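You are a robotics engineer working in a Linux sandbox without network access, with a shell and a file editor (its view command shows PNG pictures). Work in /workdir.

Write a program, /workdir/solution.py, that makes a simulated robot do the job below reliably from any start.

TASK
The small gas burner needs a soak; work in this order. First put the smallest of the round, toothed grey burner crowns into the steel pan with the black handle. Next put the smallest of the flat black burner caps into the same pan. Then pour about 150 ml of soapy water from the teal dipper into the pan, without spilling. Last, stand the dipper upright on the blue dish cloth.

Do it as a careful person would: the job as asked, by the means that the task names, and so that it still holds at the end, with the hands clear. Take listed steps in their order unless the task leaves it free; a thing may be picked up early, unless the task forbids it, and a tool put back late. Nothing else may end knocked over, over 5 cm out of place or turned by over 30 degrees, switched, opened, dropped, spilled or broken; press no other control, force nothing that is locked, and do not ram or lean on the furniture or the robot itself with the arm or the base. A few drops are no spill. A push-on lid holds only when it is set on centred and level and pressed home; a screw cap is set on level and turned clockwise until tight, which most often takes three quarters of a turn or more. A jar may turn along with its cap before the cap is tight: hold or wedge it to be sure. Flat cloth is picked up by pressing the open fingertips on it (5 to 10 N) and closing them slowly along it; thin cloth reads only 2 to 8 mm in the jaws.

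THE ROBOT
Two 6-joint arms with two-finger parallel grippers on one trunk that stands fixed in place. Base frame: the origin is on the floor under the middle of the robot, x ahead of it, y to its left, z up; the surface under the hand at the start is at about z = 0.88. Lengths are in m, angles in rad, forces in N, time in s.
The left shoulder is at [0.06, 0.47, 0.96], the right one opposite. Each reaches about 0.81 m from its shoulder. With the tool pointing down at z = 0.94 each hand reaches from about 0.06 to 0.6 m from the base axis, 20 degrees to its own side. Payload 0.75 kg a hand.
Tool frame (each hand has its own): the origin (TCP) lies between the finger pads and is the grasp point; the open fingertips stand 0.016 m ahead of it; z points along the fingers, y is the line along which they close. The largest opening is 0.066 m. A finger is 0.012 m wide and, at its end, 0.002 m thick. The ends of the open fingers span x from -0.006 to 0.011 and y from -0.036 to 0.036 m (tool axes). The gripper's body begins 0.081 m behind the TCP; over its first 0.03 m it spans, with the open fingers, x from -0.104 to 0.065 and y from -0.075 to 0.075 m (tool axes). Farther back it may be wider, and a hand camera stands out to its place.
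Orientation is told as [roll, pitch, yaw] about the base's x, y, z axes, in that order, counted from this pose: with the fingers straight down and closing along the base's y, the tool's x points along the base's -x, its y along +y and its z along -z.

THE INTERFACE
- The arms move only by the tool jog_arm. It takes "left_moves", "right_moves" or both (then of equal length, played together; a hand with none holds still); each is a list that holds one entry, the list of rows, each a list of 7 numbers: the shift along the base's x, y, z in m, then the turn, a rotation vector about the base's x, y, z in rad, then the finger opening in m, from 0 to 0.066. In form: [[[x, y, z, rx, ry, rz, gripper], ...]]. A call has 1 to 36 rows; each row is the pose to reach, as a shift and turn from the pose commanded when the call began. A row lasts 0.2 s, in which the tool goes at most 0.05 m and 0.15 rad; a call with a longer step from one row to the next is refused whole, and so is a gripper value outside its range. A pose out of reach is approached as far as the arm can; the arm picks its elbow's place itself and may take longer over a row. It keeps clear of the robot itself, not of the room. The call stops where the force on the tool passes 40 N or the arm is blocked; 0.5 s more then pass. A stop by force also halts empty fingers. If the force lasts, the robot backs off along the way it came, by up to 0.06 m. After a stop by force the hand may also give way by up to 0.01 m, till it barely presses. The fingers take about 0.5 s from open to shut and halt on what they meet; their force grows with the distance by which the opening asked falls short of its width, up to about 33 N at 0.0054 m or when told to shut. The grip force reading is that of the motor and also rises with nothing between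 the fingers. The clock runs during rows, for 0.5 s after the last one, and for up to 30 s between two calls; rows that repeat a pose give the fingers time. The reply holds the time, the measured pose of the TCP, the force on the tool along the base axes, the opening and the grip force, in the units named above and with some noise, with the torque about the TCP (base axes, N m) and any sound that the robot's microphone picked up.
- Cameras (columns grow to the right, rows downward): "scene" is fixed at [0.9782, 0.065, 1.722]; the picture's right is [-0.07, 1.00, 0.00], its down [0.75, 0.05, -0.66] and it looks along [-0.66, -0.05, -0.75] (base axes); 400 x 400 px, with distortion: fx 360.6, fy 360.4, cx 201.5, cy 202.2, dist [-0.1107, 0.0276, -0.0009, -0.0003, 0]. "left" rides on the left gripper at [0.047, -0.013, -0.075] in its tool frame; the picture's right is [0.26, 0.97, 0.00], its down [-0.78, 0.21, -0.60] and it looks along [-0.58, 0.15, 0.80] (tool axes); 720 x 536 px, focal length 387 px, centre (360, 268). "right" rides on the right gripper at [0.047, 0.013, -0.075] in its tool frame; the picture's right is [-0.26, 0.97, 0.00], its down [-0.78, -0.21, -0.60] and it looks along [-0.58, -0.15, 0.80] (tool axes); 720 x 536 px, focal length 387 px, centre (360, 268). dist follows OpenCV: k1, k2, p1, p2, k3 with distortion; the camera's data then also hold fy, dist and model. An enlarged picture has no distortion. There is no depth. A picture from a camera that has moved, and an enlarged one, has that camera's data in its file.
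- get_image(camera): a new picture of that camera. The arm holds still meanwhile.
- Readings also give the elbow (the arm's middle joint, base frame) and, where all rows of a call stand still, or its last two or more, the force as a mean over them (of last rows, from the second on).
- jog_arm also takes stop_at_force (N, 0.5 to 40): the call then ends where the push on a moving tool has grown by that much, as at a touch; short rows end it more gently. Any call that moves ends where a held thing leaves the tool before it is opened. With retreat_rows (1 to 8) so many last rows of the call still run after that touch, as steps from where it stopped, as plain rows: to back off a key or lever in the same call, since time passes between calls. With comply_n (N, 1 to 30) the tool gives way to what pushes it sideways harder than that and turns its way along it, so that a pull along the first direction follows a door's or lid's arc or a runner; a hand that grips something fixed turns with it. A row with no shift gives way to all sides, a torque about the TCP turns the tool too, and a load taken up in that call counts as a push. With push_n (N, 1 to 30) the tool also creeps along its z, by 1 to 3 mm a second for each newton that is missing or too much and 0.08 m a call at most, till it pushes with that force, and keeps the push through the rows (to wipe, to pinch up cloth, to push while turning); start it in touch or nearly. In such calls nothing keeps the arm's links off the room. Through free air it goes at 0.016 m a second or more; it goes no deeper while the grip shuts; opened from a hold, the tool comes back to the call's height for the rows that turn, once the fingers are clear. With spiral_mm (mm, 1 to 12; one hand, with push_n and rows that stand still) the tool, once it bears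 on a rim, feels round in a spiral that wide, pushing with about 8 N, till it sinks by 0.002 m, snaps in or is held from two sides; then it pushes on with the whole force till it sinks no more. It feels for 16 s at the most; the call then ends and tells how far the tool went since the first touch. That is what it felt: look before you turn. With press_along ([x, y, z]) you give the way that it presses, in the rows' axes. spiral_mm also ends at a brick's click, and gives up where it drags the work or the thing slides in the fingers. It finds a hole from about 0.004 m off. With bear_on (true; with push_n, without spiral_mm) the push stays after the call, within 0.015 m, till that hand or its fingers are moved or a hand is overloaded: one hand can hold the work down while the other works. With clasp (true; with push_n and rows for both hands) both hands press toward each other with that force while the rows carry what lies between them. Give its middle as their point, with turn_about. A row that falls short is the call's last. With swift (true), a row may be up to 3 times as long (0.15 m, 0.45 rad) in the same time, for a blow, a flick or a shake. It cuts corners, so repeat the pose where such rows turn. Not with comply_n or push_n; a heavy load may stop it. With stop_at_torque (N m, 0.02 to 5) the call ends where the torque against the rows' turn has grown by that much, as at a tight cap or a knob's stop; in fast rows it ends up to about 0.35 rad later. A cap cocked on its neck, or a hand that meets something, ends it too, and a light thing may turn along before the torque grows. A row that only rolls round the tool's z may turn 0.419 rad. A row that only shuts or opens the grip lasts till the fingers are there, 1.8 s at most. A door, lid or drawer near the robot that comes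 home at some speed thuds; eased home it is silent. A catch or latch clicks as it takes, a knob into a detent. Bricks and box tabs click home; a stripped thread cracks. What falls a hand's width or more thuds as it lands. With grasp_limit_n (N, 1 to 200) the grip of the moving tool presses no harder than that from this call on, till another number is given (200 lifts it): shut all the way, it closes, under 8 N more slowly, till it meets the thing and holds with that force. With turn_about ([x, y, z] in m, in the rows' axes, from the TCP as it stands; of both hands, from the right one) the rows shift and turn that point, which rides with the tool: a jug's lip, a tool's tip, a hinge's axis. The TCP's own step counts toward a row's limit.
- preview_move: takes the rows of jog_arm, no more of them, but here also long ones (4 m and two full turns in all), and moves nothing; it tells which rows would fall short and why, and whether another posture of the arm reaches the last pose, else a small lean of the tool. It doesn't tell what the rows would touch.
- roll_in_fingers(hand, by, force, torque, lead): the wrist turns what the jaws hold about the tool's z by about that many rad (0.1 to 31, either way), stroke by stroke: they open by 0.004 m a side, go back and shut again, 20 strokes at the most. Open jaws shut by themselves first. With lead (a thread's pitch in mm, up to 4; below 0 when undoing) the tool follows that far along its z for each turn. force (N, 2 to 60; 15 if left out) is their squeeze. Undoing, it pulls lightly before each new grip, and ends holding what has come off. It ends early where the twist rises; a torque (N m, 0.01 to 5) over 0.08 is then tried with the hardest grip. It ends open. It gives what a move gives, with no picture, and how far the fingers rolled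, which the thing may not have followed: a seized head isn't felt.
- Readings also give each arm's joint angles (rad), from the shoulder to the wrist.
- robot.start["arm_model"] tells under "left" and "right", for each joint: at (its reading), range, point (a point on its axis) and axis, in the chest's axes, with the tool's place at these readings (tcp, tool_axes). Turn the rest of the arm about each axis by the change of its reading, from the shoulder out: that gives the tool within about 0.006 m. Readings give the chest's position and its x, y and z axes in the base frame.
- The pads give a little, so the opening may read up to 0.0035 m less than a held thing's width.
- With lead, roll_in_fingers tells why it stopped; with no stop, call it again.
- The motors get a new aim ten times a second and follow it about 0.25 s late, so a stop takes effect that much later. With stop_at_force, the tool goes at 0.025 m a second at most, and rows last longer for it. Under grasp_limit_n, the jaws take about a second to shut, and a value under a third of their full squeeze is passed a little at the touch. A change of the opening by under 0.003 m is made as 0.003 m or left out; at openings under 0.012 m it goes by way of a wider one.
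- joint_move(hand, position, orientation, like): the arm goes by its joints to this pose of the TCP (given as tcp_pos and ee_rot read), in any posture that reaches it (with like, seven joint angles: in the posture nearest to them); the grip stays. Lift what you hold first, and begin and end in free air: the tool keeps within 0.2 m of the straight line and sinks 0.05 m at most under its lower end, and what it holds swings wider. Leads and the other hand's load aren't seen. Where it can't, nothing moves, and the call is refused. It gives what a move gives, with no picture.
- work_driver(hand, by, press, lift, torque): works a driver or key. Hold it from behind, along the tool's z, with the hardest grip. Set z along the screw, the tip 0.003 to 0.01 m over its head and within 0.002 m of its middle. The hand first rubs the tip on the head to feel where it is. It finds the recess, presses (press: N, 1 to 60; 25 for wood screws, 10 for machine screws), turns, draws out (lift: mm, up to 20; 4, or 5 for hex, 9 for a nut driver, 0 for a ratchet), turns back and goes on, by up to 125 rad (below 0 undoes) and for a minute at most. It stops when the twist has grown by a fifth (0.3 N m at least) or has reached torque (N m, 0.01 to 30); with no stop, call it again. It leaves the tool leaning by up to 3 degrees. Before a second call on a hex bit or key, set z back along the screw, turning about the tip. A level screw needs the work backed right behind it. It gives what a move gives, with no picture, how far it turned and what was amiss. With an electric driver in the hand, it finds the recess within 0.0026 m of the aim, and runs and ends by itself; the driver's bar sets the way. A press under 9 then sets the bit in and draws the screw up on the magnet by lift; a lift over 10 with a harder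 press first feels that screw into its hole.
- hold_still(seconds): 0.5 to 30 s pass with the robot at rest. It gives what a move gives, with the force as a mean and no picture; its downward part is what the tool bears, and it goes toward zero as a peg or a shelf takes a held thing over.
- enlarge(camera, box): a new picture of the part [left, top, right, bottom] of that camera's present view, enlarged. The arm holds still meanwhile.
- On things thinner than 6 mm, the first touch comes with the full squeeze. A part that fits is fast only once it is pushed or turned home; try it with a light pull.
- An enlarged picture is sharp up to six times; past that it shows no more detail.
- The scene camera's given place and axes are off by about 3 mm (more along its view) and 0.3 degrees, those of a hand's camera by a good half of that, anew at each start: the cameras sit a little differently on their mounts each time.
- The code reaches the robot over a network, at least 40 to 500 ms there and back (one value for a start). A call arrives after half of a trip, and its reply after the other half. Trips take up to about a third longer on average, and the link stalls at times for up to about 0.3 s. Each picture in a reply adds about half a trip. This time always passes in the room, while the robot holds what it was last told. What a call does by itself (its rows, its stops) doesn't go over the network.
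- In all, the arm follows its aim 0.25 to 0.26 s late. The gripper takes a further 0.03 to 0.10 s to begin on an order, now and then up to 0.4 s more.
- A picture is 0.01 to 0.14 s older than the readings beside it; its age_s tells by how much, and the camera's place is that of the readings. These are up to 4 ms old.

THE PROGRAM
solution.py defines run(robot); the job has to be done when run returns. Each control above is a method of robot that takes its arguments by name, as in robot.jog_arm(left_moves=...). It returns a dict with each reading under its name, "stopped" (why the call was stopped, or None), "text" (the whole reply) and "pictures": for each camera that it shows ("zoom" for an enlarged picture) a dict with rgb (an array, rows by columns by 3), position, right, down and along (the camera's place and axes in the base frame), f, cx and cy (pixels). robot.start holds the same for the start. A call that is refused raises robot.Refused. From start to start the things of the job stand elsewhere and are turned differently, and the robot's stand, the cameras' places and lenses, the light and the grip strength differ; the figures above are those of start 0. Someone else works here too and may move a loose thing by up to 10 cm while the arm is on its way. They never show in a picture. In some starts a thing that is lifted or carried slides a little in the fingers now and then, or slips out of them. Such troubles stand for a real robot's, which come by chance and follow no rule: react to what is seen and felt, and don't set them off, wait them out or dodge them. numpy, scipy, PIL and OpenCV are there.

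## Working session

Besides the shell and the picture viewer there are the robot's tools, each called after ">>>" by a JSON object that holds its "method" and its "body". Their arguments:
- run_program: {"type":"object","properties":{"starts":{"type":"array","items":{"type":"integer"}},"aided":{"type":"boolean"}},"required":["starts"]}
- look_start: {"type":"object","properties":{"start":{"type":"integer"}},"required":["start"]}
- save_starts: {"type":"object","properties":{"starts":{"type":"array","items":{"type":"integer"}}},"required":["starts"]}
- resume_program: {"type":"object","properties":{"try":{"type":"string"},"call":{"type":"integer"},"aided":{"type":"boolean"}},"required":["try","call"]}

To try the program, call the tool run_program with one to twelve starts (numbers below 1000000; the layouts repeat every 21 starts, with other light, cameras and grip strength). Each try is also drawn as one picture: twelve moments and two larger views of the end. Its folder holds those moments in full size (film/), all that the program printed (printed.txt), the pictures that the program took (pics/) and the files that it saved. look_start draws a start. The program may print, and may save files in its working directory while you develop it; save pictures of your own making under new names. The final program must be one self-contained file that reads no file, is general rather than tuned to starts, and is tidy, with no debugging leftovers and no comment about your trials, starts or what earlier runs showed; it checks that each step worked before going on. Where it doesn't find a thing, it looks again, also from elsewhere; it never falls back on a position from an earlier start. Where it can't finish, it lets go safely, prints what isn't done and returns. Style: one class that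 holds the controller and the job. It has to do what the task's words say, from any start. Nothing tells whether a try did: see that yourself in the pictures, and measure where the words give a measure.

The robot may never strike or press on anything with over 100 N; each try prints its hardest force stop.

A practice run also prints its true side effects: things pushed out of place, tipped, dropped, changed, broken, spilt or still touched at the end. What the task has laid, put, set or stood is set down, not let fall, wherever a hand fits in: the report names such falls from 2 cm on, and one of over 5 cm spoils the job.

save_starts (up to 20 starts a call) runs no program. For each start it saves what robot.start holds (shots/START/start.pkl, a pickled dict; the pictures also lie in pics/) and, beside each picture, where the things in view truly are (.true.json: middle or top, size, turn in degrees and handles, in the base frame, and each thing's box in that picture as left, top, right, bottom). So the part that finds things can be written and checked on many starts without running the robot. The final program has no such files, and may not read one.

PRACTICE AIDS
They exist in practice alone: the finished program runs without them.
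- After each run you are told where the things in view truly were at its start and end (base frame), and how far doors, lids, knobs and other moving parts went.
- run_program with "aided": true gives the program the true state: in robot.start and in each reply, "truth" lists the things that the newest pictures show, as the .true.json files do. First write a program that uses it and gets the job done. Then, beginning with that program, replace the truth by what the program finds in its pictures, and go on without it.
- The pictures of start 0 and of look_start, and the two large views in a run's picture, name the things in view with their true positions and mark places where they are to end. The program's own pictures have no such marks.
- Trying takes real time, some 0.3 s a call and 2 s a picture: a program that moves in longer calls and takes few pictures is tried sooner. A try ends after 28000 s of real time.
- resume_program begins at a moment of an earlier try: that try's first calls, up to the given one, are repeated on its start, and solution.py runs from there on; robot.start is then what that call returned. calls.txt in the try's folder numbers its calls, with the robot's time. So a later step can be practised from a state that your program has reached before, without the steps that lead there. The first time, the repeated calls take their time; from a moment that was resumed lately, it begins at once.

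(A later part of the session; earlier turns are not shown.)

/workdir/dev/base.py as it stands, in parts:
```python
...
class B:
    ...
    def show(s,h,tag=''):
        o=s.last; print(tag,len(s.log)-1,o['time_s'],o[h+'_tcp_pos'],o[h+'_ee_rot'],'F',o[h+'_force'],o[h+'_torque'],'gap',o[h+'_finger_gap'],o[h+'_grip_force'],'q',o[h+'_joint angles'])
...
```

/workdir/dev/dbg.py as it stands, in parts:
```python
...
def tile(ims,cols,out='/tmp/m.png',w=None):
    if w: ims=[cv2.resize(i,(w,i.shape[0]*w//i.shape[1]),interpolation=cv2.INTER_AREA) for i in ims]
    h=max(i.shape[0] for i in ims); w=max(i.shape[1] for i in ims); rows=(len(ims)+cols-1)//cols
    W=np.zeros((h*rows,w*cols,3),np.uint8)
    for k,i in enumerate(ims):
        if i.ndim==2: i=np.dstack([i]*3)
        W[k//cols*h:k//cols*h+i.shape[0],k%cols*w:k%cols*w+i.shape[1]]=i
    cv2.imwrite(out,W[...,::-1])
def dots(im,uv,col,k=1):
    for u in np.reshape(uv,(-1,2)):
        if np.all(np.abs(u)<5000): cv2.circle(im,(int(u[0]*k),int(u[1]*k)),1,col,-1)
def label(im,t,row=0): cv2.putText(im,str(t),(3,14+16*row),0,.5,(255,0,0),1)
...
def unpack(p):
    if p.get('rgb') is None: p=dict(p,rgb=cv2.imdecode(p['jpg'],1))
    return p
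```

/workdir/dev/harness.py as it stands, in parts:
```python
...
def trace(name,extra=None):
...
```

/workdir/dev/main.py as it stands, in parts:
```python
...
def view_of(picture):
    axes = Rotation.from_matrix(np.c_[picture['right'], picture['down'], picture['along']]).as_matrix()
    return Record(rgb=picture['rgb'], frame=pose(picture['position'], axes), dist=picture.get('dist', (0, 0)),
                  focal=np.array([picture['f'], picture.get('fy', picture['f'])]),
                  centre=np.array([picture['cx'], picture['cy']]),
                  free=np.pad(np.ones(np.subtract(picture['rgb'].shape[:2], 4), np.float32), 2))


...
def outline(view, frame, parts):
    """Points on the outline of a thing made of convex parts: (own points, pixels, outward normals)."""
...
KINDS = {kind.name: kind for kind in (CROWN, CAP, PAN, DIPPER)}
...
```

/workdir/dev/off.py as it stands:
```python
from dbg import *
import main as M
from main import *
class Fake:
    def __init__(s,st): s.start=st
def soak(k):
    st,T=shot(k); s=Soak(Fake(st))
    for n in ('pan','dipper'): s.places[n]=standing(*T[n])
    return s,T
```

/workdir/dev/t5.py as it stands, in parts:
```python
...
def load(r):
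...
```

```bash
cd /workdir && cat dev/main.py dev/harness.py > solution.py && cat > dev/tr.sh <<'E'
#!/bin/bash
# tr.sh run-dir [pattern]
grep -v -e ' fit ' -e 'stops so far: [0-9]*, the hardest at [0-9]* N.\]$' $1/trace.txt | sed 's/  */ /g' | grep -E "${2:-.}" | cut -c1-${3:-200}
E
chmod +x dev/tr.sh
```

```text
(no output)
```

>>> {"method": "run_program", "body": {"starts": [44,45,46,47], "aided": true}}

```text
start 44: the program ran to its end; ended at 356 s after 167 calls; force stops 0; side effects: none; picture: runs/015_start44/film.png
truly, at the start (base frame, m): small burner crown middle [0.28, -0.223, 0.89], turned -93.0 degrees; milk pan middle [0.515, -0.064, 0.929], turned 0.0 degrees; small burner cap middle [0.443, -0.236, 0.882], turned 179.0 degrees; water dipper middle [0.322, 0.261, 0.925], turned 97.0 degrees; dish cloth middle [0.628, 0.113, 0.881], its own corners [[0.521, 0.209, 0.881], [0.529, 0.013, 0.881], [0.728, 0.02, 0.881], [0.72, 0.217, 0.881]], 100% lying open
truly, at the end (base frame, m): small burner crown middle [0.455, -0.079, 0.897], turned -38.0 degrees; milk pan middle [0.513, -0.068, 0.929], turned 1.0 degrees; small burner cap middle [0.441, -0.237, 0.882], turned 179.0 degrees; water dipper middle [0.322, 0.261, 0.925], turned 97.0 degrees; dish cloth middle [0.628, 0.113, 0.881], its own corners [[0.521, 0.209, 0.881], [0.529, 0.013, 0.881], [0.728, 0.02, 0.881], [0.72, 0.217, 0.881]], 100% lying open; top drawer middle [0.467, 0.375, 0.756], slid to 0.0 (shut 0.0, open 0.475); wok burner ring middle [0.615, -0.528, 0.883], turned -90.0 degrees
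truly, parts that move: top drawer slides from 0 (shut) to 475 (open) mm: 0 at the start, 0 to 0 on the way, 0 at the end
Trying again: the cap does not get down to the floor of the pan.
Trying again: the cap does not get down to the floor of the pan.
Trying again: the cap does not get down to the floor of the pan.
Trying again: the cap does not get down to the floor of the pan.
Trying again: the cap does not get down to the floor of the pan.
Gave up, as the cap does not get down to the floor of the pan; 0 ml were poured. Not done: put the cap into the pan, pour the water, stand the dipper on the cloth.

start 45: the program ran to its end; ended at 390 s after 161 calls; force stops 0; side effects: none; picture: runs/015_start45/film.png
truly, at the start (base frame, m): small burner crown middle [0.26, -0.129, 0.89], turned -133.0 degrees; milk pan middle [0.515, -0.064, 0.929], turned 0.0 degrees; small burner cap middle [0.392, -0.267, 0.882], turned -164.0 degrees; water dipper middle [0.322, 0.182, 0.925], turned -99.0 degrees; dish cloth middle [0.628, 0.113, 0.881], its own corners [[0.521, 0.209, 0.881], [0.529, 0.013, 0.881], [0.728, 0.02, 0.881], [0.72, 0.217, 0.881]], 100% lying open; washing up bowl middle [0.685, 0.505, 0.955], turned 0.0 degrees
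truly, at the end (base frame, m): small burner crown middle [0.422, -0.049, 0.895], turned -55.0 degrees; milk pan middle [0.514, -0.077, 0.929], turned -5.0 degrees; water dipper middle [0.577, 0.151, 0.926], turned 150.0 degrees; dish cloth middle [0.629, 0.112, 0.881], its own corners [[0.524, 0.209, 0.881], [0.529, 0.013, 0.881], [0.728, 0.017, 0.881], [0.722, 0.215, 0.881]], 100% lying open; wok burner ring middle [0.615, -0.528, 0.883], turned -90.0 degrees
truly, parts that move: top drawer slides from 0 (shut) to 475 (open) mm: 0 at the start, 0 to 0 on the way, 0 at the end
Trying again: the crown is not where it was.
Done; about 144 ml were poured.

start 46: the program ran to its end; ended at 316 s after 165 calls; force stops 0; side effects: milk pan was pushed out of place; picture: runs/015_start46/film.png
truly, at the start (base frame, m): small burner crown middle [0.473, -0.207, 0.89], turned -62.0 degrees; milk pan middle [0.353, -0.044, 0.929], turned -170.0 degrees; small burner cap middle [0.4, -0.295, 0.882], turned 19.0 degrees; water dipper middle [0.362, 0.16, 0.925], turned -177.0 degrees; dish cloth middle [0.628, 0.113, 0.881], its own corners [[0.521, 0.21, 0.881], [0.529, 0.013, 0.881], [0.728, 0.02, 0.881], [0.72, 0.217, 0.881]], 100% lying open; washing up bowl middle [0.685, 0.505, 0.955], turned 0.0 degrees
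truly, at the end (base frame, m): small burner crown middle [0.465, -0.066, 0.895], turned -130.0 degrees; milk pan middle [0.406, -0.084, 0.929], turned -174.0 degrees; water dipper middle [0.581, 0.156, 0.926], turned 143.0 degrees; dish cloth middle [0.628, 0.113, 0.881], its own corners [[0.523, 0.21, 0.881], [0.529, 0.013, 0.881], [0.728, 0.019, 0.881], [0.72, 0.216, 0.881]], 100% lying open; wok burner ring middle [0.615, -0.528, 0.883], turned -90.0 degrees
Trying again: the pan is not where it was.
Trying again: the pan is not where it was.
Done; about 159 ml were poured.

start 47: the program ran to its end; ended at 342 s after 179 calls; force stops 0; side effects: none; picture: runs/015_start47/film.png
truly, at the start (base frame, m): small burner crown middle [0.282, -0.1, 0.89], turned 178.0 degrees; milk pan middle [0.515, -0.063, 0.929], turned 0.0 degrees; small burner cap middle [0.402, -0.304, 0.882], turned -47.0 degrees; water dipper middle [0.316, 0.274, 0.925], turned 77.0 degrees; dish cloth middle [0.628, 0.113, 0.881], its own corners [[0.521, 0.21, 0.881], [0.529, 0.013, 0.881], [0.728, 0.02, 0.881], [0.72, 0.217, 0.881]], 100% lying open; washing up bowl middle [0.685, 0.505, 0.955], turned 0.0 degrees
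truly, at the end (base frame, m): small burner crown middle [0.463, -0.077, 0.895], turned -149.0 degrees; milk pan middle [0.515, -0.062, 0.929], turned -3.0 degrees; water dipper middle [0.578, 0.15, 0.926], turned 152.0 degrees; dish cloth middle [0.627, 0.112, 0.881], its own corners [[0.521, 0.208, 0.881], [0.529, 0.012, 0.881], [0.728, 0.02, 0.881], [0.718, 0.217, 0.881]], 100% lying open; wok burner ring middle [0.615, -0.528, 0.883], turned -90.0 degrees
truly, parts that move: top drawer slides from 0 (shut) to 475 (open) mm: 0 at the start, 0 to 0 on the way, 0 at the end
Done; about 155 ml were poured.
```

```bash
cd /workdir && dev/tr.sh runs/015_start44 . 180 | head -110
```

```text
 [1-1 t6 c0.0] travel(left, <[0.26 0.47 1.13] y180 l0.0>) -> None miss [-1.9 4.2 4.7] [-0.9 -0.1 -0.2] F [10.5, -1.8, 10.2] m 0.26
 [3-3 t6 c0.1] look_for(dipper, [0.333 0.179 0.962], 0.02) -> True err [ 4.4 -11.2 -0. ] yaw 97.0
 [2-3 t6 c0.2] find(dipper) -> None 
 [4-4 t6 c0.1] range_scene() -> None [ 0.0013 -0.0015 0.0018]
 [5-5 t6 c0.1] look_for(dipper, [0.3288 0.1838 0.88 ], 0.03) -> True err [ 4.2 -11. -0. ] yaw 97.1
 [5-5 t6 c0.1] find(dipper) -> None 
 [7-7 t6 c0.1] look_for(pan, [ 0.446 -0.07 0.951], 0.02) -> True err [ 4.5 -10.6 0. ] yaw -1.4
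 [6-7 t6 c0.2] find(pan) -> None 
 [9-9 t6 c0.1] look_for(cap, [ 0.4475 -0.2465 0.883 ], 0.02) -> True err [ 4.4 -11. 0. ] yaw -0.0
 [8-9 t6 c0.2] find(cap) -> None 
 [11-11 t6 c0.1] look_for(crown, [ 0.455 -0.249 0.895], 0.02) -> False 
 [12-12 t6 c0.1] look_for(crown, [ 0.285 -0.235 0.895], 0.02) -> True err [ 2.8 -11. 0. ] yaw 0.2
 [10-12 t6 c0.4] find(crown) -> None 
 [13-13 t17 c0.0] travel(right, <[ 0.3705 -0.2913 1.0691] y-150 l11.5>) -> None miss [ 0. -2.1 0.2] [ 0.6 1.5 -0.1] F [13.5, 8.2, 6.7] m 0.72
 [14-14 t17 c0.1] sight(right, cap) -> True err [ 4.3 -10.2 -0.2] yaw -0.9 dq [-0.5 -0.4 -0.3 1.6 0. 0.3] T [ 1.3 -11.9 1.1] m [ 0. -0.2 -0.2]
 [15-15 t24 c0.0] travel(right, <[ 0.3992 -0.3049 1.0157] y-85 l22.9>) -> None miss [-3.4 0.8 0.1] [-0.9 1. 0.9] F [1.2, 0.7, 7.1] m 1.07
 [16-16 t24 c0.1] sight(right, cap) -> True err [ 3.7 -10.3 -0.4] yaw -0.4 dq [-0.7 -0.4 -0.3 2.1 0.1 0.3] T [ 3.1 -14.3 1.2] m [ 0.4 -0.4 -0.1]
 [17-18 t36 c0.0] travel(right, <[ 0.4002 -0.2341 1.0501] y147 l5.7>) -> None miss [ 1.3 0.9 -2.5] [-0.7 -1.3 -0.2] F [-3.9, -3.2, -0.1] m 0.66
 [19-19 t36 c0.1] sight(right, cap) -> True err [ 5.2 -12.1 -0.1] yaw -0.1 dq [-0.6 -0.3 -0.3 2.1 -0.5 0.6] T [ 0.3 -14.5 1.2] m [ 1.7 -0.6 -0.2]
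 [20-20 t42 c0.0] travel(right, <[ 0.3895 -0.1278 1.0703] y-134 l8.6>) -> None miss [-2.8 1.1 -2.9] [0.3 1.8 0. ] F [0.1, -2.0, 2.4] m 0.51
 [21-21 t42 c0.1] sight(right, pan) -> True err [ 1.1 -10.4 0.3] yaw 1.2 dq [-0.7 -0.3 -0.3 2.1 -0.6 0.7] T [ -0.2 -13.9 1.1] m [ 1.8 -0.6 -0.2]
[1-21 t42 c1.9] survey() -> None 
 [22-22 t45 c0.0] grip(right, 0.066) -> None gap 0.0659 F [-4.1, -4.6, -1.5] z 1.0672
 [23-23 t45 c0.1] look_for(crown, [ 0.2828 -0.234 0.88 ], 0.03) -> True err [ 2.7 -11. 0. ] yaw 0.2
 [23-23 t45 c0.1] find(crown) -> None 
 [24-23 t45 c0.0] plan_pinch(crown) -> <[-0.001 0.0039 0.0196] y-75 l21.5> 
 [24-24 t51 c0.0] travel(right, <[ 0.2817 -0.2301 1.0096] y-75 l21.5>) -> None miss [1.6 1. 4.8] [-0.4 -0.1 0. ] F [1.5, 1.4, 6.9] m 0.44
 [25-25 t53 c0.0] move(right, <[ 0.2817 -0.2301 1.0096] y-75 l21.5>, 0.5, 0.003) -> None miss [-0.8 -1.1 -0.5] [-0.2 0. -0.1] F [8.2, 13.3, 2.6] m 0.46
 [26-26 t53 c0.2] sight(right, crown) -> True err [ 2. -12. 0.3] yaw -0.0 dq [-0.8 -0.3 -0.3 2.1 -0.7 0.7] T [ -1.1 -13.9 0.7] m [ 1.6 -0.7 -0.2]
 [27-28 t58 c0.0] move(right, <[ 0.281 -0.2311 0.96 ] y-75 l21.5>, 0.5, 0.003) -> None miss [-0.2 -0.1 -0.7] [-0. -0. 0.4] F [-7.5, -12.8, -3.8] m 0.62
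 [29-29 t58 c0.1] sight(right, crown) -> True err [ 2.5 -12.3 -0.1] yaw -0.0 dq [-0.8 -0.3 -0.3 2.1 -0.7 0.7] T [ -1.2 -13.6 0.7] m [ 1.6 -0.7 -0.2]
 [30-30 t61 c0.0] move(right, <[ 0.2814 -0.2314 0.9275] y-75 l21.5>, 0.5, 0.003) -> None miss [2. 1.3 1.2] [ 0.2 -0.2 -0.1] F [1.3, 2.0, 6.3] m 0.71
 [31-31 t61 c0.2] sight(right, crown) -> True err [ 3.2 -11.6 0.1] yaw 0.0 dq [-0.7 -0.3 -0.3 2. -0.8 0.8] T [ -1.6 -13.8 0.9] m [ 1.7 -0.7 -0.2]
 [32-32 t63 c0.0] move(right, <[ 0.2822 -0.2308 0.9237] y-75 l21.5>, 0.3, 0.0012) -> None miss [ 0.2 -0.4 0.8] [ 0. -0. 0.] F [0.7, 2.6, 6.0] m 0.72
 [33-33 t66 c0.0] move(right, <[ 0.2822 -0.2308 0.8997] y-75 l21.5>, 0.3) -> None miss [-0.6 -1.9 -0.3] [-0.1 0.2 0.1] F [1.5, 3.0, 5.8] m 0.79
 [34-34 t68 c0.0] grip(right, 0) -> None gap 0.0462 F [-0.8, 0.7, 5.2] z 0.8989
 [35-35 t71 c0.0] move(right, <[ 0.2813 -0.2329 0.9889] y-75 l21.6>, 0.6) -> None miss [-0.1 1.9 -3.3] [-0.5 0.1 -0.5] F [1.2, -0.5, -9.9] m 0.52
 [22-35 t71 c0.7] pick(crown) -> None 
 [36-36 t71 c0.1] look_for(pan, [ 0.4411 -0.0704 0.8803], 0.03) -> True err [ 4.2 -10.4 0. ] yaw -3.2
 [36-36 t71 c0.1] find(pan) -> None 
 [37-36 t71 c0.1] plan_setting(crown) -> <[ 0.0168 -0.0173 0.028 ] y-14 l16.7> 
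 [37-37 t78 c0.0] travel(right, <[ 0.4339 -0.0777 1.0038] y-14 l16.7>) -> None miss [ 0.3 2.3 -10. ] [-2. 0.2 -0.6] F [20.7, 28.6, 6.9] m 0.35
 [38-39 t81 c0.0] move(right, <[ 0.438 -0.0792 0.9894] y-14 l16.7>, 0.5, 0.002) -> None miss [-0. 1.4 -0.2] [ 0.3 -0.1 0.3] F [-16.9, -24.3, -8.6] m 0.44
 [40-40 t81 c0.1] look_for(pan, [ 0.4442 -0.0704 0.88 ], 0.12) -> True err [ 4.4 -10.5 0. ] yaw -0.4
 [41-43 t88 c0.0] move(right, <[ 0.4528 -0.0847 0.9368] y-14 l16.7>, 0.4, 0.002) -> None miss [-0.7 2.2 0.9] [-0.1 -0.2 0. ] F [5.8, 5.9, -6.0] m 0.41
 [44-45 t92 c0.0] move(right, <[ 0.4609 -0.0877 0.908 ] y-14 l16.7>, 0.3, 0.003) -> None miss [-0.5 -1.8 -2.3] [-0.2 0.2 0. ] F [-16.8, -18.9, -2.5] m 0.39
 [46-46 t94 c0.0] grip(right, 0.0542) -> None gap 0.054 F [-14.0, -17.8, -2.6] z 0.9056
 [47-47 t99 c0.0] move(right, <[ 0.4339 -0.0777 1.0038] y-14 l16.7>, 0.4) -> None miss [1.9 2.5 2.1] [ 0.3 0.2 -0.1] F [-4.1, -8.3, 0.0] m 0.35
 [36-47 t99 c0.4] set_in_pan(crown) -> None 
 [48-48 t101 c0.0] grip(right, 0.066) -> None gap 0.0659 F [-16.8, -23.5, -8.7] z 1.0028
 [49-50 t112 c0.0] travel(right, <[ 0.3894 -0.1276 1.0703] y-134 l8.6>) -> None miss [-1.6 -1.6 1.4] [ 1.3 -1.2 -0.1] F [15.5, 18.4, 8.3] m 0.57
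 [51-51 t112 c0.2] sight(right, pan) -> True err [ 2.9 -9.8 0.4] yaw 1.3 dq [-0.8 -0.2 -0.2 1.9 -0.9 0.8] T [ -1.8 -12.5 1.6] m [ 1.6 -0.6 -0.2]
 [48-52 t112 c0.3] lies_in_pan(crown) -> True err [ 4. -8.8 2.1] yaw -0.2 true rel [ 19. -15.2 5. ] tilt 0 pan [ 0.438 -0.0658 0.88 ]
[22-52 t112 c1.3] put_in_pan(crown) -> None 
 [53-53 t114 c0.0] grip(right, 0.066) -> None gap 0.0659 F [13.0, 16.2, 6.8] z 1.0718
 [54-54 t114 c0.1] look_for(cap, [ 0.4482 -0.2481 0.8799], 0.03) -> True err [ 4.3 -11. 0. ] yaw -0.0
 [54-54 t114 c0.1] find(cap) -> None 
 [55-54 t114 c0.1] plan_pinch(cap) -> <[0.002 0. 0.013] y180 l0.0> 
 [55-55 t120 c0.0] travel(right, <[ 0.4493 -0.247 1.003 ] y180 l0.0>) -> None miss [ 2.1 -1.5 -0.7] [-0.1 -0.5 -0.4] F [20.1, 11.8, 4.2] m 0.60
 [56-56 t122 c0.0] move(right, <[ 0.4493 -0.247 1.003 ] y180 l0.0>, 0.5, 0.003) -> None miss [-0.3 0.7 1.2] [-0.2 -0.3 0.1] F [-2.5, -1.9, -7.8] m 0.59
 [57-57 t122 c0.1] sight(right, cap) -> True err [ 4.7 -11.1 -0.3] yaw -0.1 dq [-0.7 -0.2 -0.2 1.9 -0.9 1. ] T [ -1.4 -12.3 1.3] m [ 1.6 -0.4 -0.3]
 [58-58 t125 c0.0] move(right, <[ 0.4497 -0.2471 0.9527] y180 l0.0>, 0.5, 0.003) -> None miss [-1.5 0.6 0.5] [ 0. -0. 0.5] F [1.7, 1.7, 6.2] m 0.75
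 [59-59 t125 c0.1] sight(right, cap) -> True err [ 4.9 -10.6 -0.1] yaw -0.1 dq [-0.7 -0.3 -0.2 1.9 -0.9 1. ] T [ -1.3 -12.1 1.2] m [ 1.7 -0.4 -0.3]
 [60-60 t128 c0.0] move(right, <[ 0.4499 -0.2466 0.9129] y180 l0.0>, 0.5, 0.003) -> None miss [-0.2 0.4 -0.3] [ 0.4 0.3 -0. ] F [1.9, 1.9, 6.6] m 0.72
 [61-61 t128 c0.1] sight(right, cap) -> True err [ 5. -10.6 -0.3] yaw -0.1 dq [-0.7 -0.3 -0.2 1.9 -0.9 1.1] T [ -1.1 -11.9 1.2] m [ 1.6 -0.4 -0.3]
 [62-63 t132 c0.0] move(right, <[ 0.45 -0.2466 0.9087] y180 l0.0>, 0.3, 0.0012) -> None miss [ 0.2 1. -0.2] [-0. -0.2 0.1] F [-15.0, -9.9, -0.4] m 0.71
 [64-64 t134 c0.0] move(right, <[ 0.45 -0.2466 0.8927] y180 l0.0>, 0.3) -> None miss [0.4 2.7 6.9] [ 0.4 -0.2 0. ] F [5.1, 6.3, 20.2] m 0.70
 [65-65 t136 c0.0] move(right, <[ 0.45 -0.2466 0.8927] y180 l0.0>, 0.3) -> None miss [-0.1 2.3 7.1] [ 0.7 -0.7 0. ] F [5.1, 7.0, 26.2] m 0.71
 [66-66 t138 c0.0] grip(right, 0) -> None gap 0.0529 F [-8.2, -5.3, 20.9] z 0.8996
 [67-67 t141 c0.0] move(right, <[ 0.451 -0.2513 0.9896] y179 l0.6>, 0.6) -> None miss [ 2.8 2. -15.4] [-0.4 0.8 0.7] F [-0.1, 0.1, -10.2] m 0.67
 [53-67 t141 c0.6] pick(cap) -> None 
 [68-68 t141 c0.1] look_for(pan, [ 0.441 -0.0756 0.8804], 0.03) -> True err [ 4.8 -10.7 0. ] yaw 1.0
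 [68-68 t141 c0.1] find(pan) -> None 
 [69-68 t141 c2.0] plan_setting(cap) -> <[-0.0119 0.0163 0.0337] y-122 l18.9> 
 [69-69 t150 c0.0] travel(right, <[ 0.4482 -0.0876 1.0083] y-122 l18.9>) -> None miss [-2.3 0.7 -6.8] [-0.7 1.9 -0.4] F [-5.2, -3.9, -8.5] m 0.24
 [70-70 t152 c0.0] move(right, <[ 0.4456 -0.0835 0.9941] y-122 l18.9>, 0.5, 0.002) -> None miss [ 0.4 -0.1 1.2] [-0. -0.4 0. ] F [28.7, 23.0, 6.5] m 0.34
 [71-71 t152 c0.1] look_for(pan, [ 0.4428 -0.0765 0.88 ], 0.12) -> True err [ 4.4 -10.3 -0. ] yaw -2.1
 [72-72 t156 c0.0] move(right, <[ 0.4361 -0.0685 0.942 ] y-122 l18.9>, 0.4, 0.002) -> None miss [-1.4 -1.1 -0.4] [ 0. -0.2 0.1] F [5.8, 2.8, 6.2] m 0.40
 [73-75 t162 c0.0] move(right, <[ 0.4309 -0.0602 0.9137] y-122 l18.9>, 0.3, 0.003) -> None miss [ 2.1 0.4 12.3] [ 1.2 -1.3 0.1] F [-10.7, -14.5, 17.7] m 0.39
 [68-75 t162] set_in_pan(cap) !! the cap does not get down to the floor of the pan
[53-75 t162] put_in_pan(cap) !! the cap does not get down to the floor of the pan
[76-76 t166 c0.0] move(right, <[ 0.4482 -0.0891 1.0204] y-122 l19.3>, 0.5) -> None miss [ -4.5 2.6 -37.1] [-3.3 3.7 0. ] F [-24.0, -19.4, -7.5] m 0.29
 [77-77 t166 c0.1] look_for(pan, [ 0.4424 -0.0761 0.88 ], 0.03) -> True err [ 4.9 -10.6 -0. ] yaw -2.9
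 [77-77 t166 c0.1] find(pan) -> None 
 [78-77 t166 c1.8] plan_setting(cap) -> <[-0.0119 0.0163 0.0337] y-122 l18.9> 
 [78-78 t171 c0.0] travel(right, <[ 0.4483 -0.0875 1.0083] y-122 l18.9>) -> None miss [-0.7 -0.9 1.6] [ 0.1 -0.2 -0.3] F [28.6, 24.4, 8.4] m 0.28
 [79-81 t176 c0.0] move(right, <[ 0.4458 -0.0834 0.9941] y-122 l18.9>, 0.5, 0.002) -> None miss [ 0.4 -0.8 -1.4] [-0.1 0.2 0.3] F [21.2, 16.9, 1.9] m 0.33
 [82-82 t176 c0.1] look_for(pan, [ 0.4429 -0.0763 0.88 ], 0.12) -> True err [ 4.3 -10. -0. ] yaw -3.0
 [83-85 t183 c0.0] move(right, <[ 0.4363 -0.0683 0.942 ] y-122 l18.9>, 0.4, 0.002) -> None miss [ 1.9 -0.9 1.3] [-0.2 -0.2 -0.3] F [-14.5, -13.5, -3.5] m 0.38
 [86-88 t190 c0.0] move(right, <[ 0.4311 -0.0601 0.9137] y-122 l18.9>, 0.3, 0.003) -> None miss [ 1.3 1.3 11.5] [ 0.9 -0.9 0.1] F [-2.4, -4.0, 24.5] m 0.38
 [77-88 t190] set_in_pan(cap) !! the cap does not get down to the floor of the pan
[77-88 t190] put_in_pan(cap) !! the cap does not get down to the floor of the pan
[89-89 t194 c0.0] move(right, <[ 0.4481 -0.0876 1.0196] y-122 l19.2>, 0.5) -> None miss [ -0.5 1.5 -32.6] [-2.7 2.7 0.2] F [-25.3, -20.2, -9.4] m 0.25
 [90-90 t194 c0.1] look_for(pan, [ 0.4424 -0.0758 0.88 ], 0.03) -> False err [ 4.3 -10. -0. ] yaw -3.0
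 [92-92 t194 c0.1] look_for(pan, [ 0.4424 -0.0758 0.951 ], 0.02) -> False err [ 4.3 -10. -0. ] yaw -3.0
 [93-93 t194 c0.1] look_for(pan, [0.6264 0.0762 0.951 ], 0.02) -> False err [ 4.3 -10. -0. ] yaw -3.0
 [94-94 t194 c0.1] look_for(pan, [ 0.4764 -0.1178 0.951 ], 0.02) -> False err [ 4.3 -10. -0. ] yaw -3.0
 [95-95 t194 c0.1] look_for(pan, [0.6304 0.0222 0.951 ], 0.02) -> False err [ 4.3 -10. -0. ] yaw -3.0
 [96-96 t194 c0.1] look_for(pan, [ 0.3584 -0.2378 0.951 ], 0.02) -> False err [ 4.3 -10. -0. ] yaw -3.0
 [97-97 t194 c0.1] look_for(pan, [ 0.6204 -0.1138 0.951 ], 0.02) -> False err [ 4.3 -10. -0. ] yaw -3.0
 [98-98 t194 c0.1] look_for(pan, [0.5524 0.0022 0.951 ], 0.02) -> False err [ 4.3 -10. -0. ] yaw -3.0
 [99-99 t194 c0.1] look_for(pan, [ 0.3584 -0.2038 0.951 ], 0.02) -> False err [ 4.3 -10. -0. ] yaw -3.0
 [100-100 t201 c0.0] travel(left, <[0.26 0.47 1.13] y180 l0.0>) -> None miss [ 1.4 -0.4 -0.9] [-0.1 1.1 -0.1] F [-2.0, 1.9, 3.8] m 0.27
 [101-101 t208 c0.0] travel(right, <[ 0.26 -0.47 1.13] y180 l0.0>) -> None miss [-1.8 -3.8 12.4] [ 0.5 -2.8 0. ] F [10.9, 2.4, 8.0] m 0.27
 [103-103 t208 c0.1] look_for(pan, [ 0.4424 -0.0758 0.951 ], 0.02) -> True err [ 4.2 -10.2 -0. ] yaw 0.3
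 [90-103 t208 c1.0] find(pan) -> None 
 [104-103 t208 c1.8] plan_setting(cap) -> <[-0.0119 0.0162 0.0337] y-122 l18.9> 
 [104-104 t218 c0.0] travel(right, <[ 0.4476 -0.0872 1.0083] y-122 l18.9>) -> None miss [-10.9 7.8 -20. ] [-2. 2.2 -0. ] F [18.7, 15.6, 5.5] m 0.29
 [105-106 t222 c0.0] move(right, <[ 0.4451 -0.0831 0.9941] y-122 l18.9>, 0.5, 0.002) -> None miss [-0.7 -0.4 0.5] [ 0.2 -0.1 -0.3] F [27.3, 23.4, 7.0] m 0.36
 [107-107 t222 c0.1] look_for(pan, [ 0.4423 -0.076 0.88 ], 0.12) -> True err [ 3.9 -9.9 -0. ] yaw -1.7
```

View /workdir/runs/015_start46/film.png

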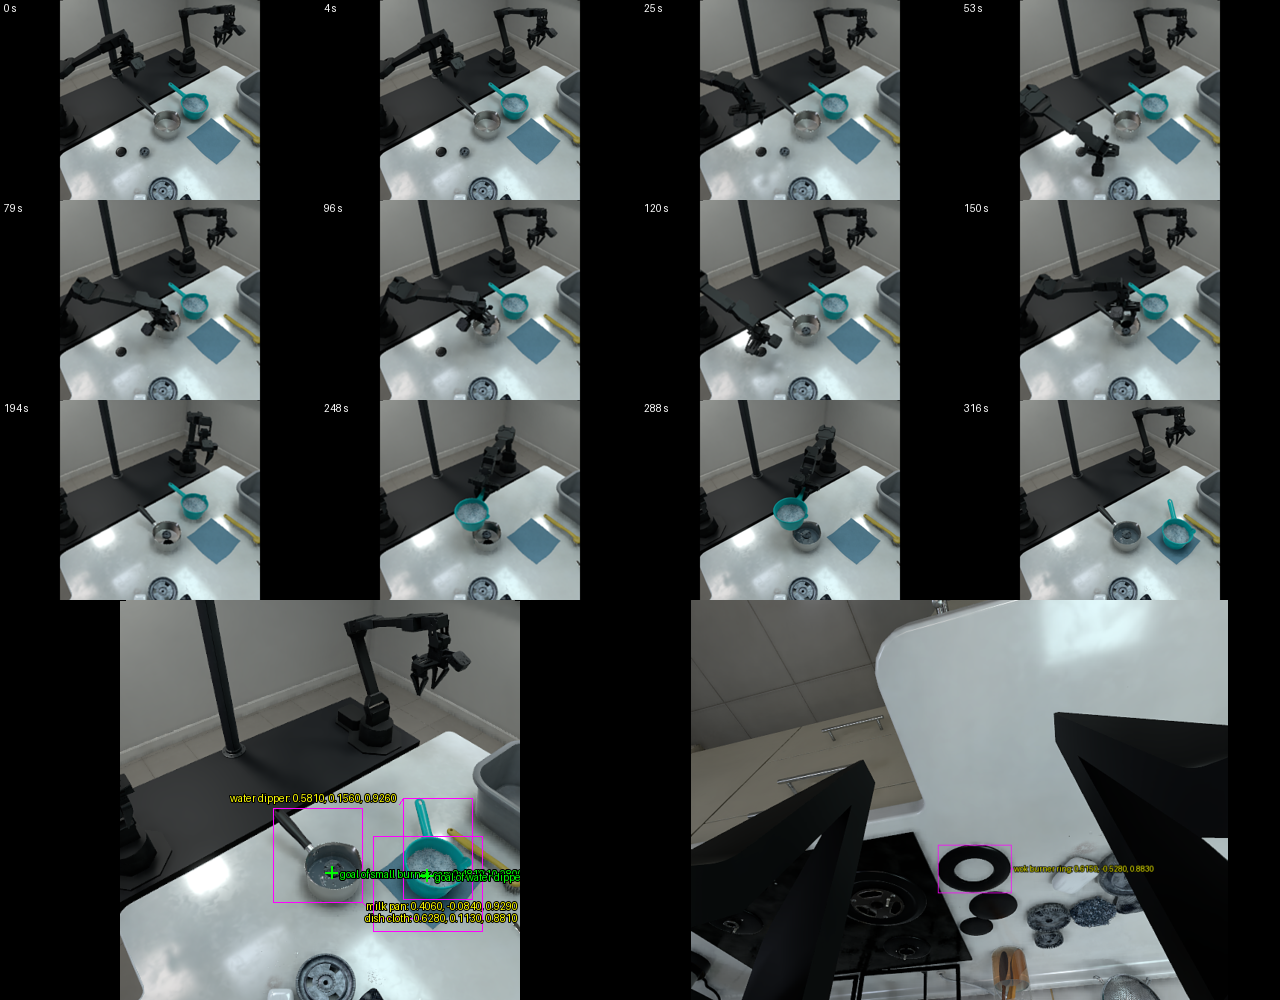

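```bash
cd /workdir && dev/tr.sh runs/015_start46 'right|pan|crown|cap' 170 | sed -n 17,95p
```

```text
 [22-22 t34 c0.1] find(crown) -> None 
 [23-22 t34 c0.1] plan_pinch(crown) -> <[ 0.0028 -0.0028 0.0196] y135 l21.5> 
 [23-23 t41 c0.0] travel(right, <[ 0.4807 -0.2133 1.0096] y135 l21.5>) -> None miss [-0. -1.8 -3.7] [-1.6 -0.5 -0.5] F [24.4, 12.0, 5.9] m 0.35
 [24-24 t43 c0.0] move(right, <[ 0.4807 -0.2133 1.0096] y135 l21.5>, 0.5, 0.003) -> None miss [-0.5 0.4 -2.2] [-0.2 0.2 0.2] F [-22.1, -8.5, -6.4] m 0.34
 [25-25 t43 c0.1] sight(right, crown) -> True err [ 4.3 -4.9 0.2] yaw 0.0 dq [-0.1 0.2 -0.1 -0.6 -0.7 -0.1] T [ 0.1 -1.9 -0.2] m [ 0.8 -0.1 0. ]
 [26-26 t46 c0.0] move(right, <[ 0.4801 -0.2147 0.9599] y135 l21.5>, 0.5, 0.003) -> None miss [-0.6 -0.7 1.3] [ 0.2 -0.2 -0.2] F [3.6, 1.8, 5.6] m 0.50
 [27-27 t46 c0.1] sight(right, crown) -> True err [ 4.2 -4.4 0.3] yaw -0.0 dq [-0.1 0.3 -0.1 -0.6 -0.7 -0.1] T [-0.3 -2.1 -0.1] m [ 0.8 -0.1 0. ]
 [28-28 t48 c0.0] move(right, <[ 0.4801 -0.2142 0.9279] y135 l21.5>, 0.5, 0.003) -> None miss [-0.1 -1.1 -2.1] [0.1 0.1 0.1] F [5.8, 1.6, 5.4] m 0.52
 [29-29 t48 c0.1] sight(right, crown) -> True err [ 3.6 -4.5 0.1] yaw -0.1 dq [-0.1 0.3 -0.1 -0.6 -0.7 -0. ] T [-0.2 -2.2 -0.2] m [ 0.7 -0.1 0. ]
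 [30-31 t51 c0.0] move(right, <[ 0.4794 -0.2143 0.9237] y135 l21.5>, 0.3, 0.0012) -> None miss [-0. 0.6 -0.6] [-0. -0.1 0.1] F [4.5, 1.9, 6.3] m 0.52
 [32-32 t53 c0.0] move(right, <[ 0.4794 -0.2143 0.8997] y135 l21.5>, 0.3) -> None miss [-0.2 0.5 0.3] [-0.1 -0. -0.2] F [3.2, 0.3, 4.6] m 0.50
 [33-33 t55 c0.0] grip(right, 0) -> None gap 0.0462 F [-4.9, -3.3, 3.1] z 0.8991
 [34-34 t58 c0.0] move(right, <[ 0.4791 -0.2137 0.9891] y135 l21.5>, 0.6) -> None miss [ 0.7 -0. 1.3] [-0.1 0. -0.1] F [-0.5, -0.6, -8.7] m 0.39
 [21-34 t58 c0.6] pick(crown) -> None 
 [35-35 t58 c0.1] look_for(pan, [ 0.436 -0.0372 0.8801], 0.03) -> True err [ 7. -3.5 -0. ] yaw -168.1
 [35-35 t58 c0.1] find(pan) -> None 
 [36-35 t58 c0.1] plan_setting(crown) -> <[-0.0226 0.0192 0.0282] y114 l17.0> 
 [36-36 t62 c0.0] travel(right, <[ 0.4266 -0.0431 1.0039] y114 l17.0>) -> None miss [-1.8 -0.3 -0.1] [-0.8 -0.4 0.4] F [21.4, 19.9, 7.7] m 0.15
 [37-39 t67 c0.0] move(right, <[ 0.4242 -0.0394 0.9895] y114 l17.0>, 0.5, 0.002) -> None miss [0.1 0.1 0.7] [ 0. -0. 0.1] F [18.1, 16.5, 1.8] m 0.23
 [40-40 t67 c0.1] look_for(pan, [ 0.4336 -0.0377 0.88 ], 0.12) -> True err [ 45.2 -40.7 -0. ] yaw -165.8
 [35-40 t67] set_in_pan(crown) !! the pan is not where it was
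[21-40 t67] put_in_pan(crown) !! the pan is not where it was
 [41-41 t67 c0.1] look_for(pan, [ 0.4717 -0.0749 0.88 ], 0.03) -> False err [ 45.2 -40.7 -0. ] yaw -165.8
 [43-43 t67 c0.1] look_for(pan, [0.4777 0.1071 0.951 ], 0.02) -> False err [ 45.2 -40.7 -0. ] yaw -165.8
 [44-44 t67 c0.1] look_for(pan, [ 0.4777 -0.0769 0.951 ], 0.02) -> True err [ 40.6 -32.8 -0. ] yaw -167.5
 [41-44 t67 c0.3] find(pan) -> None 
 [45-44 t67 c0.1] plan_setting(crown) -> <[-0.018 0.0165 0.0283] y95 l16.4> 
 [45-45 t72 c0.0] travel(right, <[ 0.4525 -0.0786 1.0042] y95 l16.4>) -> None miss [-1.5 1.5 2. ] [-0.1 0.2 0.1] F [21.6, 19.3, 6.9] m 0.48
 [46-48 t76 c0.0] move(right, <[ 0.452 -0.0744 0.9898] y95 l16.4>, 0.5, 0.002) -> None miss [-1.7 -0.7 5.9] [ 0.5 -0.4 -0. ] F [7.9, 7.6, -1.1] m 0.52
 [49-49 t76 c0.1] look_for(pan, [ 0.4671 -0.067 0.88 ], 0.12) -> True err [ 42.4 -36.1 -0. ] yaw -166.8
 [50-52 t82 c0.0] move(right, <[ 0.4502 -0.059 0.937 ] y95 l16.4>, 0.4, 0.002) -> None miss [-2.3 1.2 -0.2] [-0. -0. 0.6] F [-2.1, 3.1, 8.5] m 0.46
 [53-55 t88 c0.0] move(right, <[ 0.4492 -0.0506 0.9083] y95 l16.4>, 0.3, 0.003) -> None miss [ 1.3 -1.8 1.1] [-0.3 -0.2 -0. ] F [-10.5, -9.8, 7.2] m 0.42
 [56-56 t90 c0.0] grip(right, 0.0542) -> None gap 0.0534 F [-4.4, -3.8, -1.1] z 0.9110
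 [57-57 t95 c0.0] move(right, <[ 0.4525 -0.0786 1.0042] y95 l16.4>, 0.4) -> None miss [ -0.4 -2.2 -11.9] [-1.4 1.1 0.7] F [-0.4, 1.0, -8.2] m 0.49
 [41-57 t95 c0.6] set_in_pan(crown) -> None 
 [58-58 t96 c0.0] grip(right, 0.066) -> None gap 0.066 F [-3.4, -1.3, -8.1] z 0.9951
 [59-60 t107 c0.0] travel(right, <[ 0.4122 -0.1257 1.0703] y-136 l8.6>) -> None miss [-0.7 0.4 2.9] [0.7 0.9 0.1] F [17.3, 17.0, 8.8] m 0.48
 [61-61 t107 c0.2] sight(right, pan) -> True err [ 3.8 -4. 1. ] yaw -166.3 dq [-0.1 0.4 -0.2 -0.5 -0.6 -0.1] T [-0.1 -2.2 -0.1] m [ 0.8 -0.1 0. ]
 [58-62 t107 c0.3] lies_in_pan(crown) -> True err [ 5.1 -4.2 2.7] yaw -0.2 true rel [-0.2 0.3 5. ] tilt 0 pan [ 0.4452 -0.0523 0.88 ]
[41-62 t107 c0.9] put_in_pan(crown) -> None 
 [63-63 t109 c0.0] grip(right, 0.066) -> None gap 0.066 F [16.2, 14.4, 7.5] z 1.0730
 [64-64 t109 c0.1] look_for(cap, [ 0.4054 -0.2996 0.8801], 0.03) -> True err [ 5.3 -4. 0. ] yaw 0.1
 [64-64 t109 c0.1] find(cap) -> None 
 [65-64 t109 c0.0] plan_pinch(cap) -> <[0.0017 0.001 0.013 ] y-150 l0.0> 
 [65-65 t113 c0.0] travel(right, <[ 0.4071 -0.298 1.003 ] y-150 l0.0>) -> None miss [ 1. -1.3 0.8] [-0. 0.4 0.1] F [1.0, 1.9, 6.3] m 0.68
 [66-66 t115 c0.0] move(right, <[ 0.4071 -0.298 1.003 ] y-150 l0.0>, 0.5, 0.003) -> None miss [-0.7 0.3 2.6] [ 0.2 -0.5 0.2] F [12.2, 5.1, 2.8] m 0.69
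 [67-67 t115 c0.1] sight(right, cap) -> True err [ 5.1 -2.5 -0.1] yaw 0.2 dq [-0.1 0.4 -0.2 -0.5 -0.6 -0.3] T [ 0.1 -2.5 -0.1] m [ 0.9 -0.3 0. ]
 [68-68 t117 c0.0] move(right, <[ 0.4068 -0.2965 0.9529] y-150 l0.0>, 0.5, 0.003) -> None miss [-0.3 -1.9 -0.9] [-0.1 -0.4 0.4] F [2.0, 0.2, 6.1] m 0.86
 [69-69 t117 c0.1] sight(right, cap) -> True err [ 4.9 -3.7 -0.3] yaw 0.0 dq [-0.1 0.4 -0.2 -0.6 -0.6 -0.3] T [ 0.3 -2.4 -0.2] m [ 0.8 -0.3 -0.1]
 [70-71 t122 c0.0] move(right, <[ 0.4067 -0.2977 0.9127] y-150 l0.0>, 0.5, 0.003) -> None miss [ 0.1 -1.7 -1. ] [-0.1 0.3 -0.3] F [1.1, 2.1, -6.1] m 0.94
 [72-72 t122 c0.1] sight(right, cap) -> True err [ 4.8 -3.5 -0.4] yaw 0.1 dq [-0.1 0.4 -0.3 -0.5 -0.4 -0.3] T [ 0.7 -2.4 -0.2] m [ 0.7 -0.3 -0.1]
 [73-74 t124 c0.0] move(right, <[ 0.4065 -0.2975 0.9086] y-150 l0.0>, 0.3, 0.0012) -> None miss [-0.8 0.5 0.1] [ 0.3 -0.1 0.1] F [13.9, 5.8, -0.1] m 0.94
 [75-75 t126 c0.0] move(right, <[ 0.4065 -0.2975 0.8926] y-150 l0.0>, 0.3) -> None miss [0.4 0.2 1.5] [-0.2 -0.2 0. ] F [3.7, 0.5, 10.6] m 0.91
 [76-76 t128 c0.0] grip(right, 0) -> None gap 0.0524 F [-3.6, -2.7, 6.9] z 0.8944
 [77-77 t131 c0.0] move(right, <[ 0.4074 -0.2975 0.9844] y-150 l0.4>, 0.6) -> None miss [ 1.2 0.5 -1.4] [-0.1 0.1 -0.2] F [-0.3, -0.8, -8.2] m 0.76
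 [63-77 t131 c0.5] pick(cap) -> None 
 [78-78 t131 c0.1] look_for(pan, [ 0.449 -0.0563 0.881 ], 0.03) -> True err [ 5.8 -3. -0. ] yaw -166.8
 [78-78 t131 c0.1] find(pan) -> None 
 [79-78 t131 c2.1] plan_setting(cap) -> <[0.0095 0.0269 0.0341] y-152 l20.4> 
 [79-79 t139 c0.0] travel(right, <[ 0.4601 -0.0633 1.0078] y-152 l20.4>) -> None miss [ -1.9 1.1 -13.8] [-0.7 1.1 -0.6] F [23.7, 18.8, 5.9] m 0.50
 [80-80 t140 c0.0] move(right, <[ 0.4602 -0.0581 0.9938] y-152 l20.4>, 0.5, 0.002) -> None miss [-1.3 0.8 1.2] [ 0.1 -0. 0.2] F [0.5, 0.1, 4.5] m 0.50
 [81-81 t140 c0.1] look_for(pan, [ 0.4511 -0.0553 0.88 ], 0.12) -> True err [ 39.9 -36. 0. ] yaw -165.8
 [78-81 t140] set_in_pan(cap) !! the pan is not where it was
[63-81 t140] put_in_pan(cap) !! the pan is not where it was
 [82-82 t140 c0.1] look_for(pan, [ 0.4851 -0.0883 0.88 ], 0.03) -> True err [ 39. -32.1 -0. ] yaw -165.3
 [82-82 t140 c0.1] find(pan) -> None 
 [83-82 t140 c2.0] plan_setting(cap) -> <[0.0169 0.0023 0.0313] y129 l15.3> 
 [83-83 t150 c0.0] travel(right, <[ 0.4747 -0.0816 1.0078] y129 l15.3>) -> None miss [-0.3 0.3 5.5] [-0.5 -1.3 -0.3] F [19.4, 20.5, 5.6] m 0.36
 [84-86 t155 c0.0] move(right, <[ 0.4787 -0.0817 0.9933] y129 l15.3>, 0.5, 0.002) -> None miss [ 0.4 -1.1 -2.7] [ 0. 0.1 -0. ] F [-6.4, -5.1, 0.0] m 0.43
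 [87-87 t155 c0.1] look_for(pan, [ 0.4842 -0.0844 0.88 ], 0.12) -> True err [ 40.6 -34.1 -0. ] yaw -165.3
 [88-90 t161 c0.0] move(right, <[ 0.4932 -0.082 0.9402] y129 l15.3>, 0.4, 0.002) -> None miss [ 0.1 -1.7 -2.7] [-0.2 -0.1 -0.3] F [-0.1, -0.4, 4.1] m 0.41
 [91-93 t166 c0.0] move(right, <[ 0.5011 -0.0821 0.9113] y129 l15.3>, 0.3, 0.003) -> None miss [-1.6 3.8 4.7] [ 0.5 -0.7 0.6] F [9.5, 19.9, 20.2] m 0.37
 [94-94 t168 c0.0] grip(right, 0.0604) -> None gap 0.0592 F [-8.5, -4.9, 7.1] z 0.9060
 [95-95 t173 c0.0] move(right, <[ 0.4747 -0.0816 1.0078] y129 l15.3>, 0.4) -> None miss [ 3. -2. -1.4] [-0.1 0.2 -0.3] F [0.7, -0.7, -8.5] m 0.36
 [82-95 t173 c2.3] set_in_pan(cap) -> None 
 [96-96 t174 c0.0] grip(right, 0.066) -> None gap 0.066 F [-0.8, -3.0, -8.1] z 1.0097
 [97-97 t181 c0.0] travel(right, <[ 0.4269 -0.1395 1.0703] y-138 l8.6>) -> None miss [1.5 1.6 2.6] [ 1. 1.2 -0.1] F [17.1, 15.4, 9.0] m 0.48
 [98-98 t181 c0.2] sight(right, pan) -> True err [ 2.7 -5.2 1.6] yaw -166.5 dq [-0.1 0.5 -0.5 -0.5 -0.2 -0.3] T [ 0.5 -3.7 -0.6] m [ 1. -0.2 -0.1]
 [96-99 t181 c0.3] lies_in_pan(cap) -> True err [ 6.3 -5.8 -0.9] yaw 0.0 true rel [25.9 -7.7 5. ] tilt 0 pan [ 0.4801 -0.0803 0.88 ]
```

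```bash
cd /workdir && cat > dev/show.py <<'E'
# show.py run pic... : pictures with the fits drawn in
from off import *
import sys
r=sys.argv[1]; L=pickle.load(open(f'/workdir/runs/{r}/log.pkl','rb')); F=pickle.load(open(f'/workdir/runs/{r}/fits.pkl','rb'))
ims=[]
for n in map(int,sys.argv[2:]):
    p=unpack(list(L[n][2]['pictures'].values())[0]); v=view_of(p); im=p['rgb'].copy(); row=1; label(im,n)
    for f in F:
        if f[0]==n and f[1]!='end':
            v.frame=f[2]; dots(im,outline(v,f[4],KINDS[f[1]].parts)[1],[(255,0,0),(0,255,0),(255,255,0),(255,0,255)][(row-1)%4]); label(im,f'{f[1]} {f[5]:.2f}',row); row+=1
    ims.append(im)
tile(ims,min(3,len(ims)),w=600)
E
cd dev && python3 show.py 015_start46 35 40 41 44 81 82; grep 'fit pan' ../runs/015_start4[4-7]/trace.txt | awk '{print $NF}' | tr '\n' ' '
```

```text
0.79 0.73 0.78 0.78 0.84 0.70 0.68 0.58 0.65 0.53 0.42 0.52 0.14 0.55 0.10 0.14 0.18 0.07 0.12 0.77 0.57 0.53 0.47 0.55 0.11 0.48 0.10 0.13 0.22 0.15 0.12 0.78 0.60 0.60 0.58 0.57 0.60 0.71 0.81 0.68 0.84 0.87 0.72 0.80 0.68 0.77 0.81 0.99 0.96 0.90 0.61 0.70 0.75 0.71 0.46 0.52 0.60 0.71 0.69 0.76 0.64 0.61 0.77 0.70 0.74 0.78 0.88 0.94 0.92 0.79 0.82 0.74 0.82 0.89 0.63 0.70 0.85 0.68 0.86 0.84 0.88 0.92 0.94 0.94 0.89 0.93 
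```

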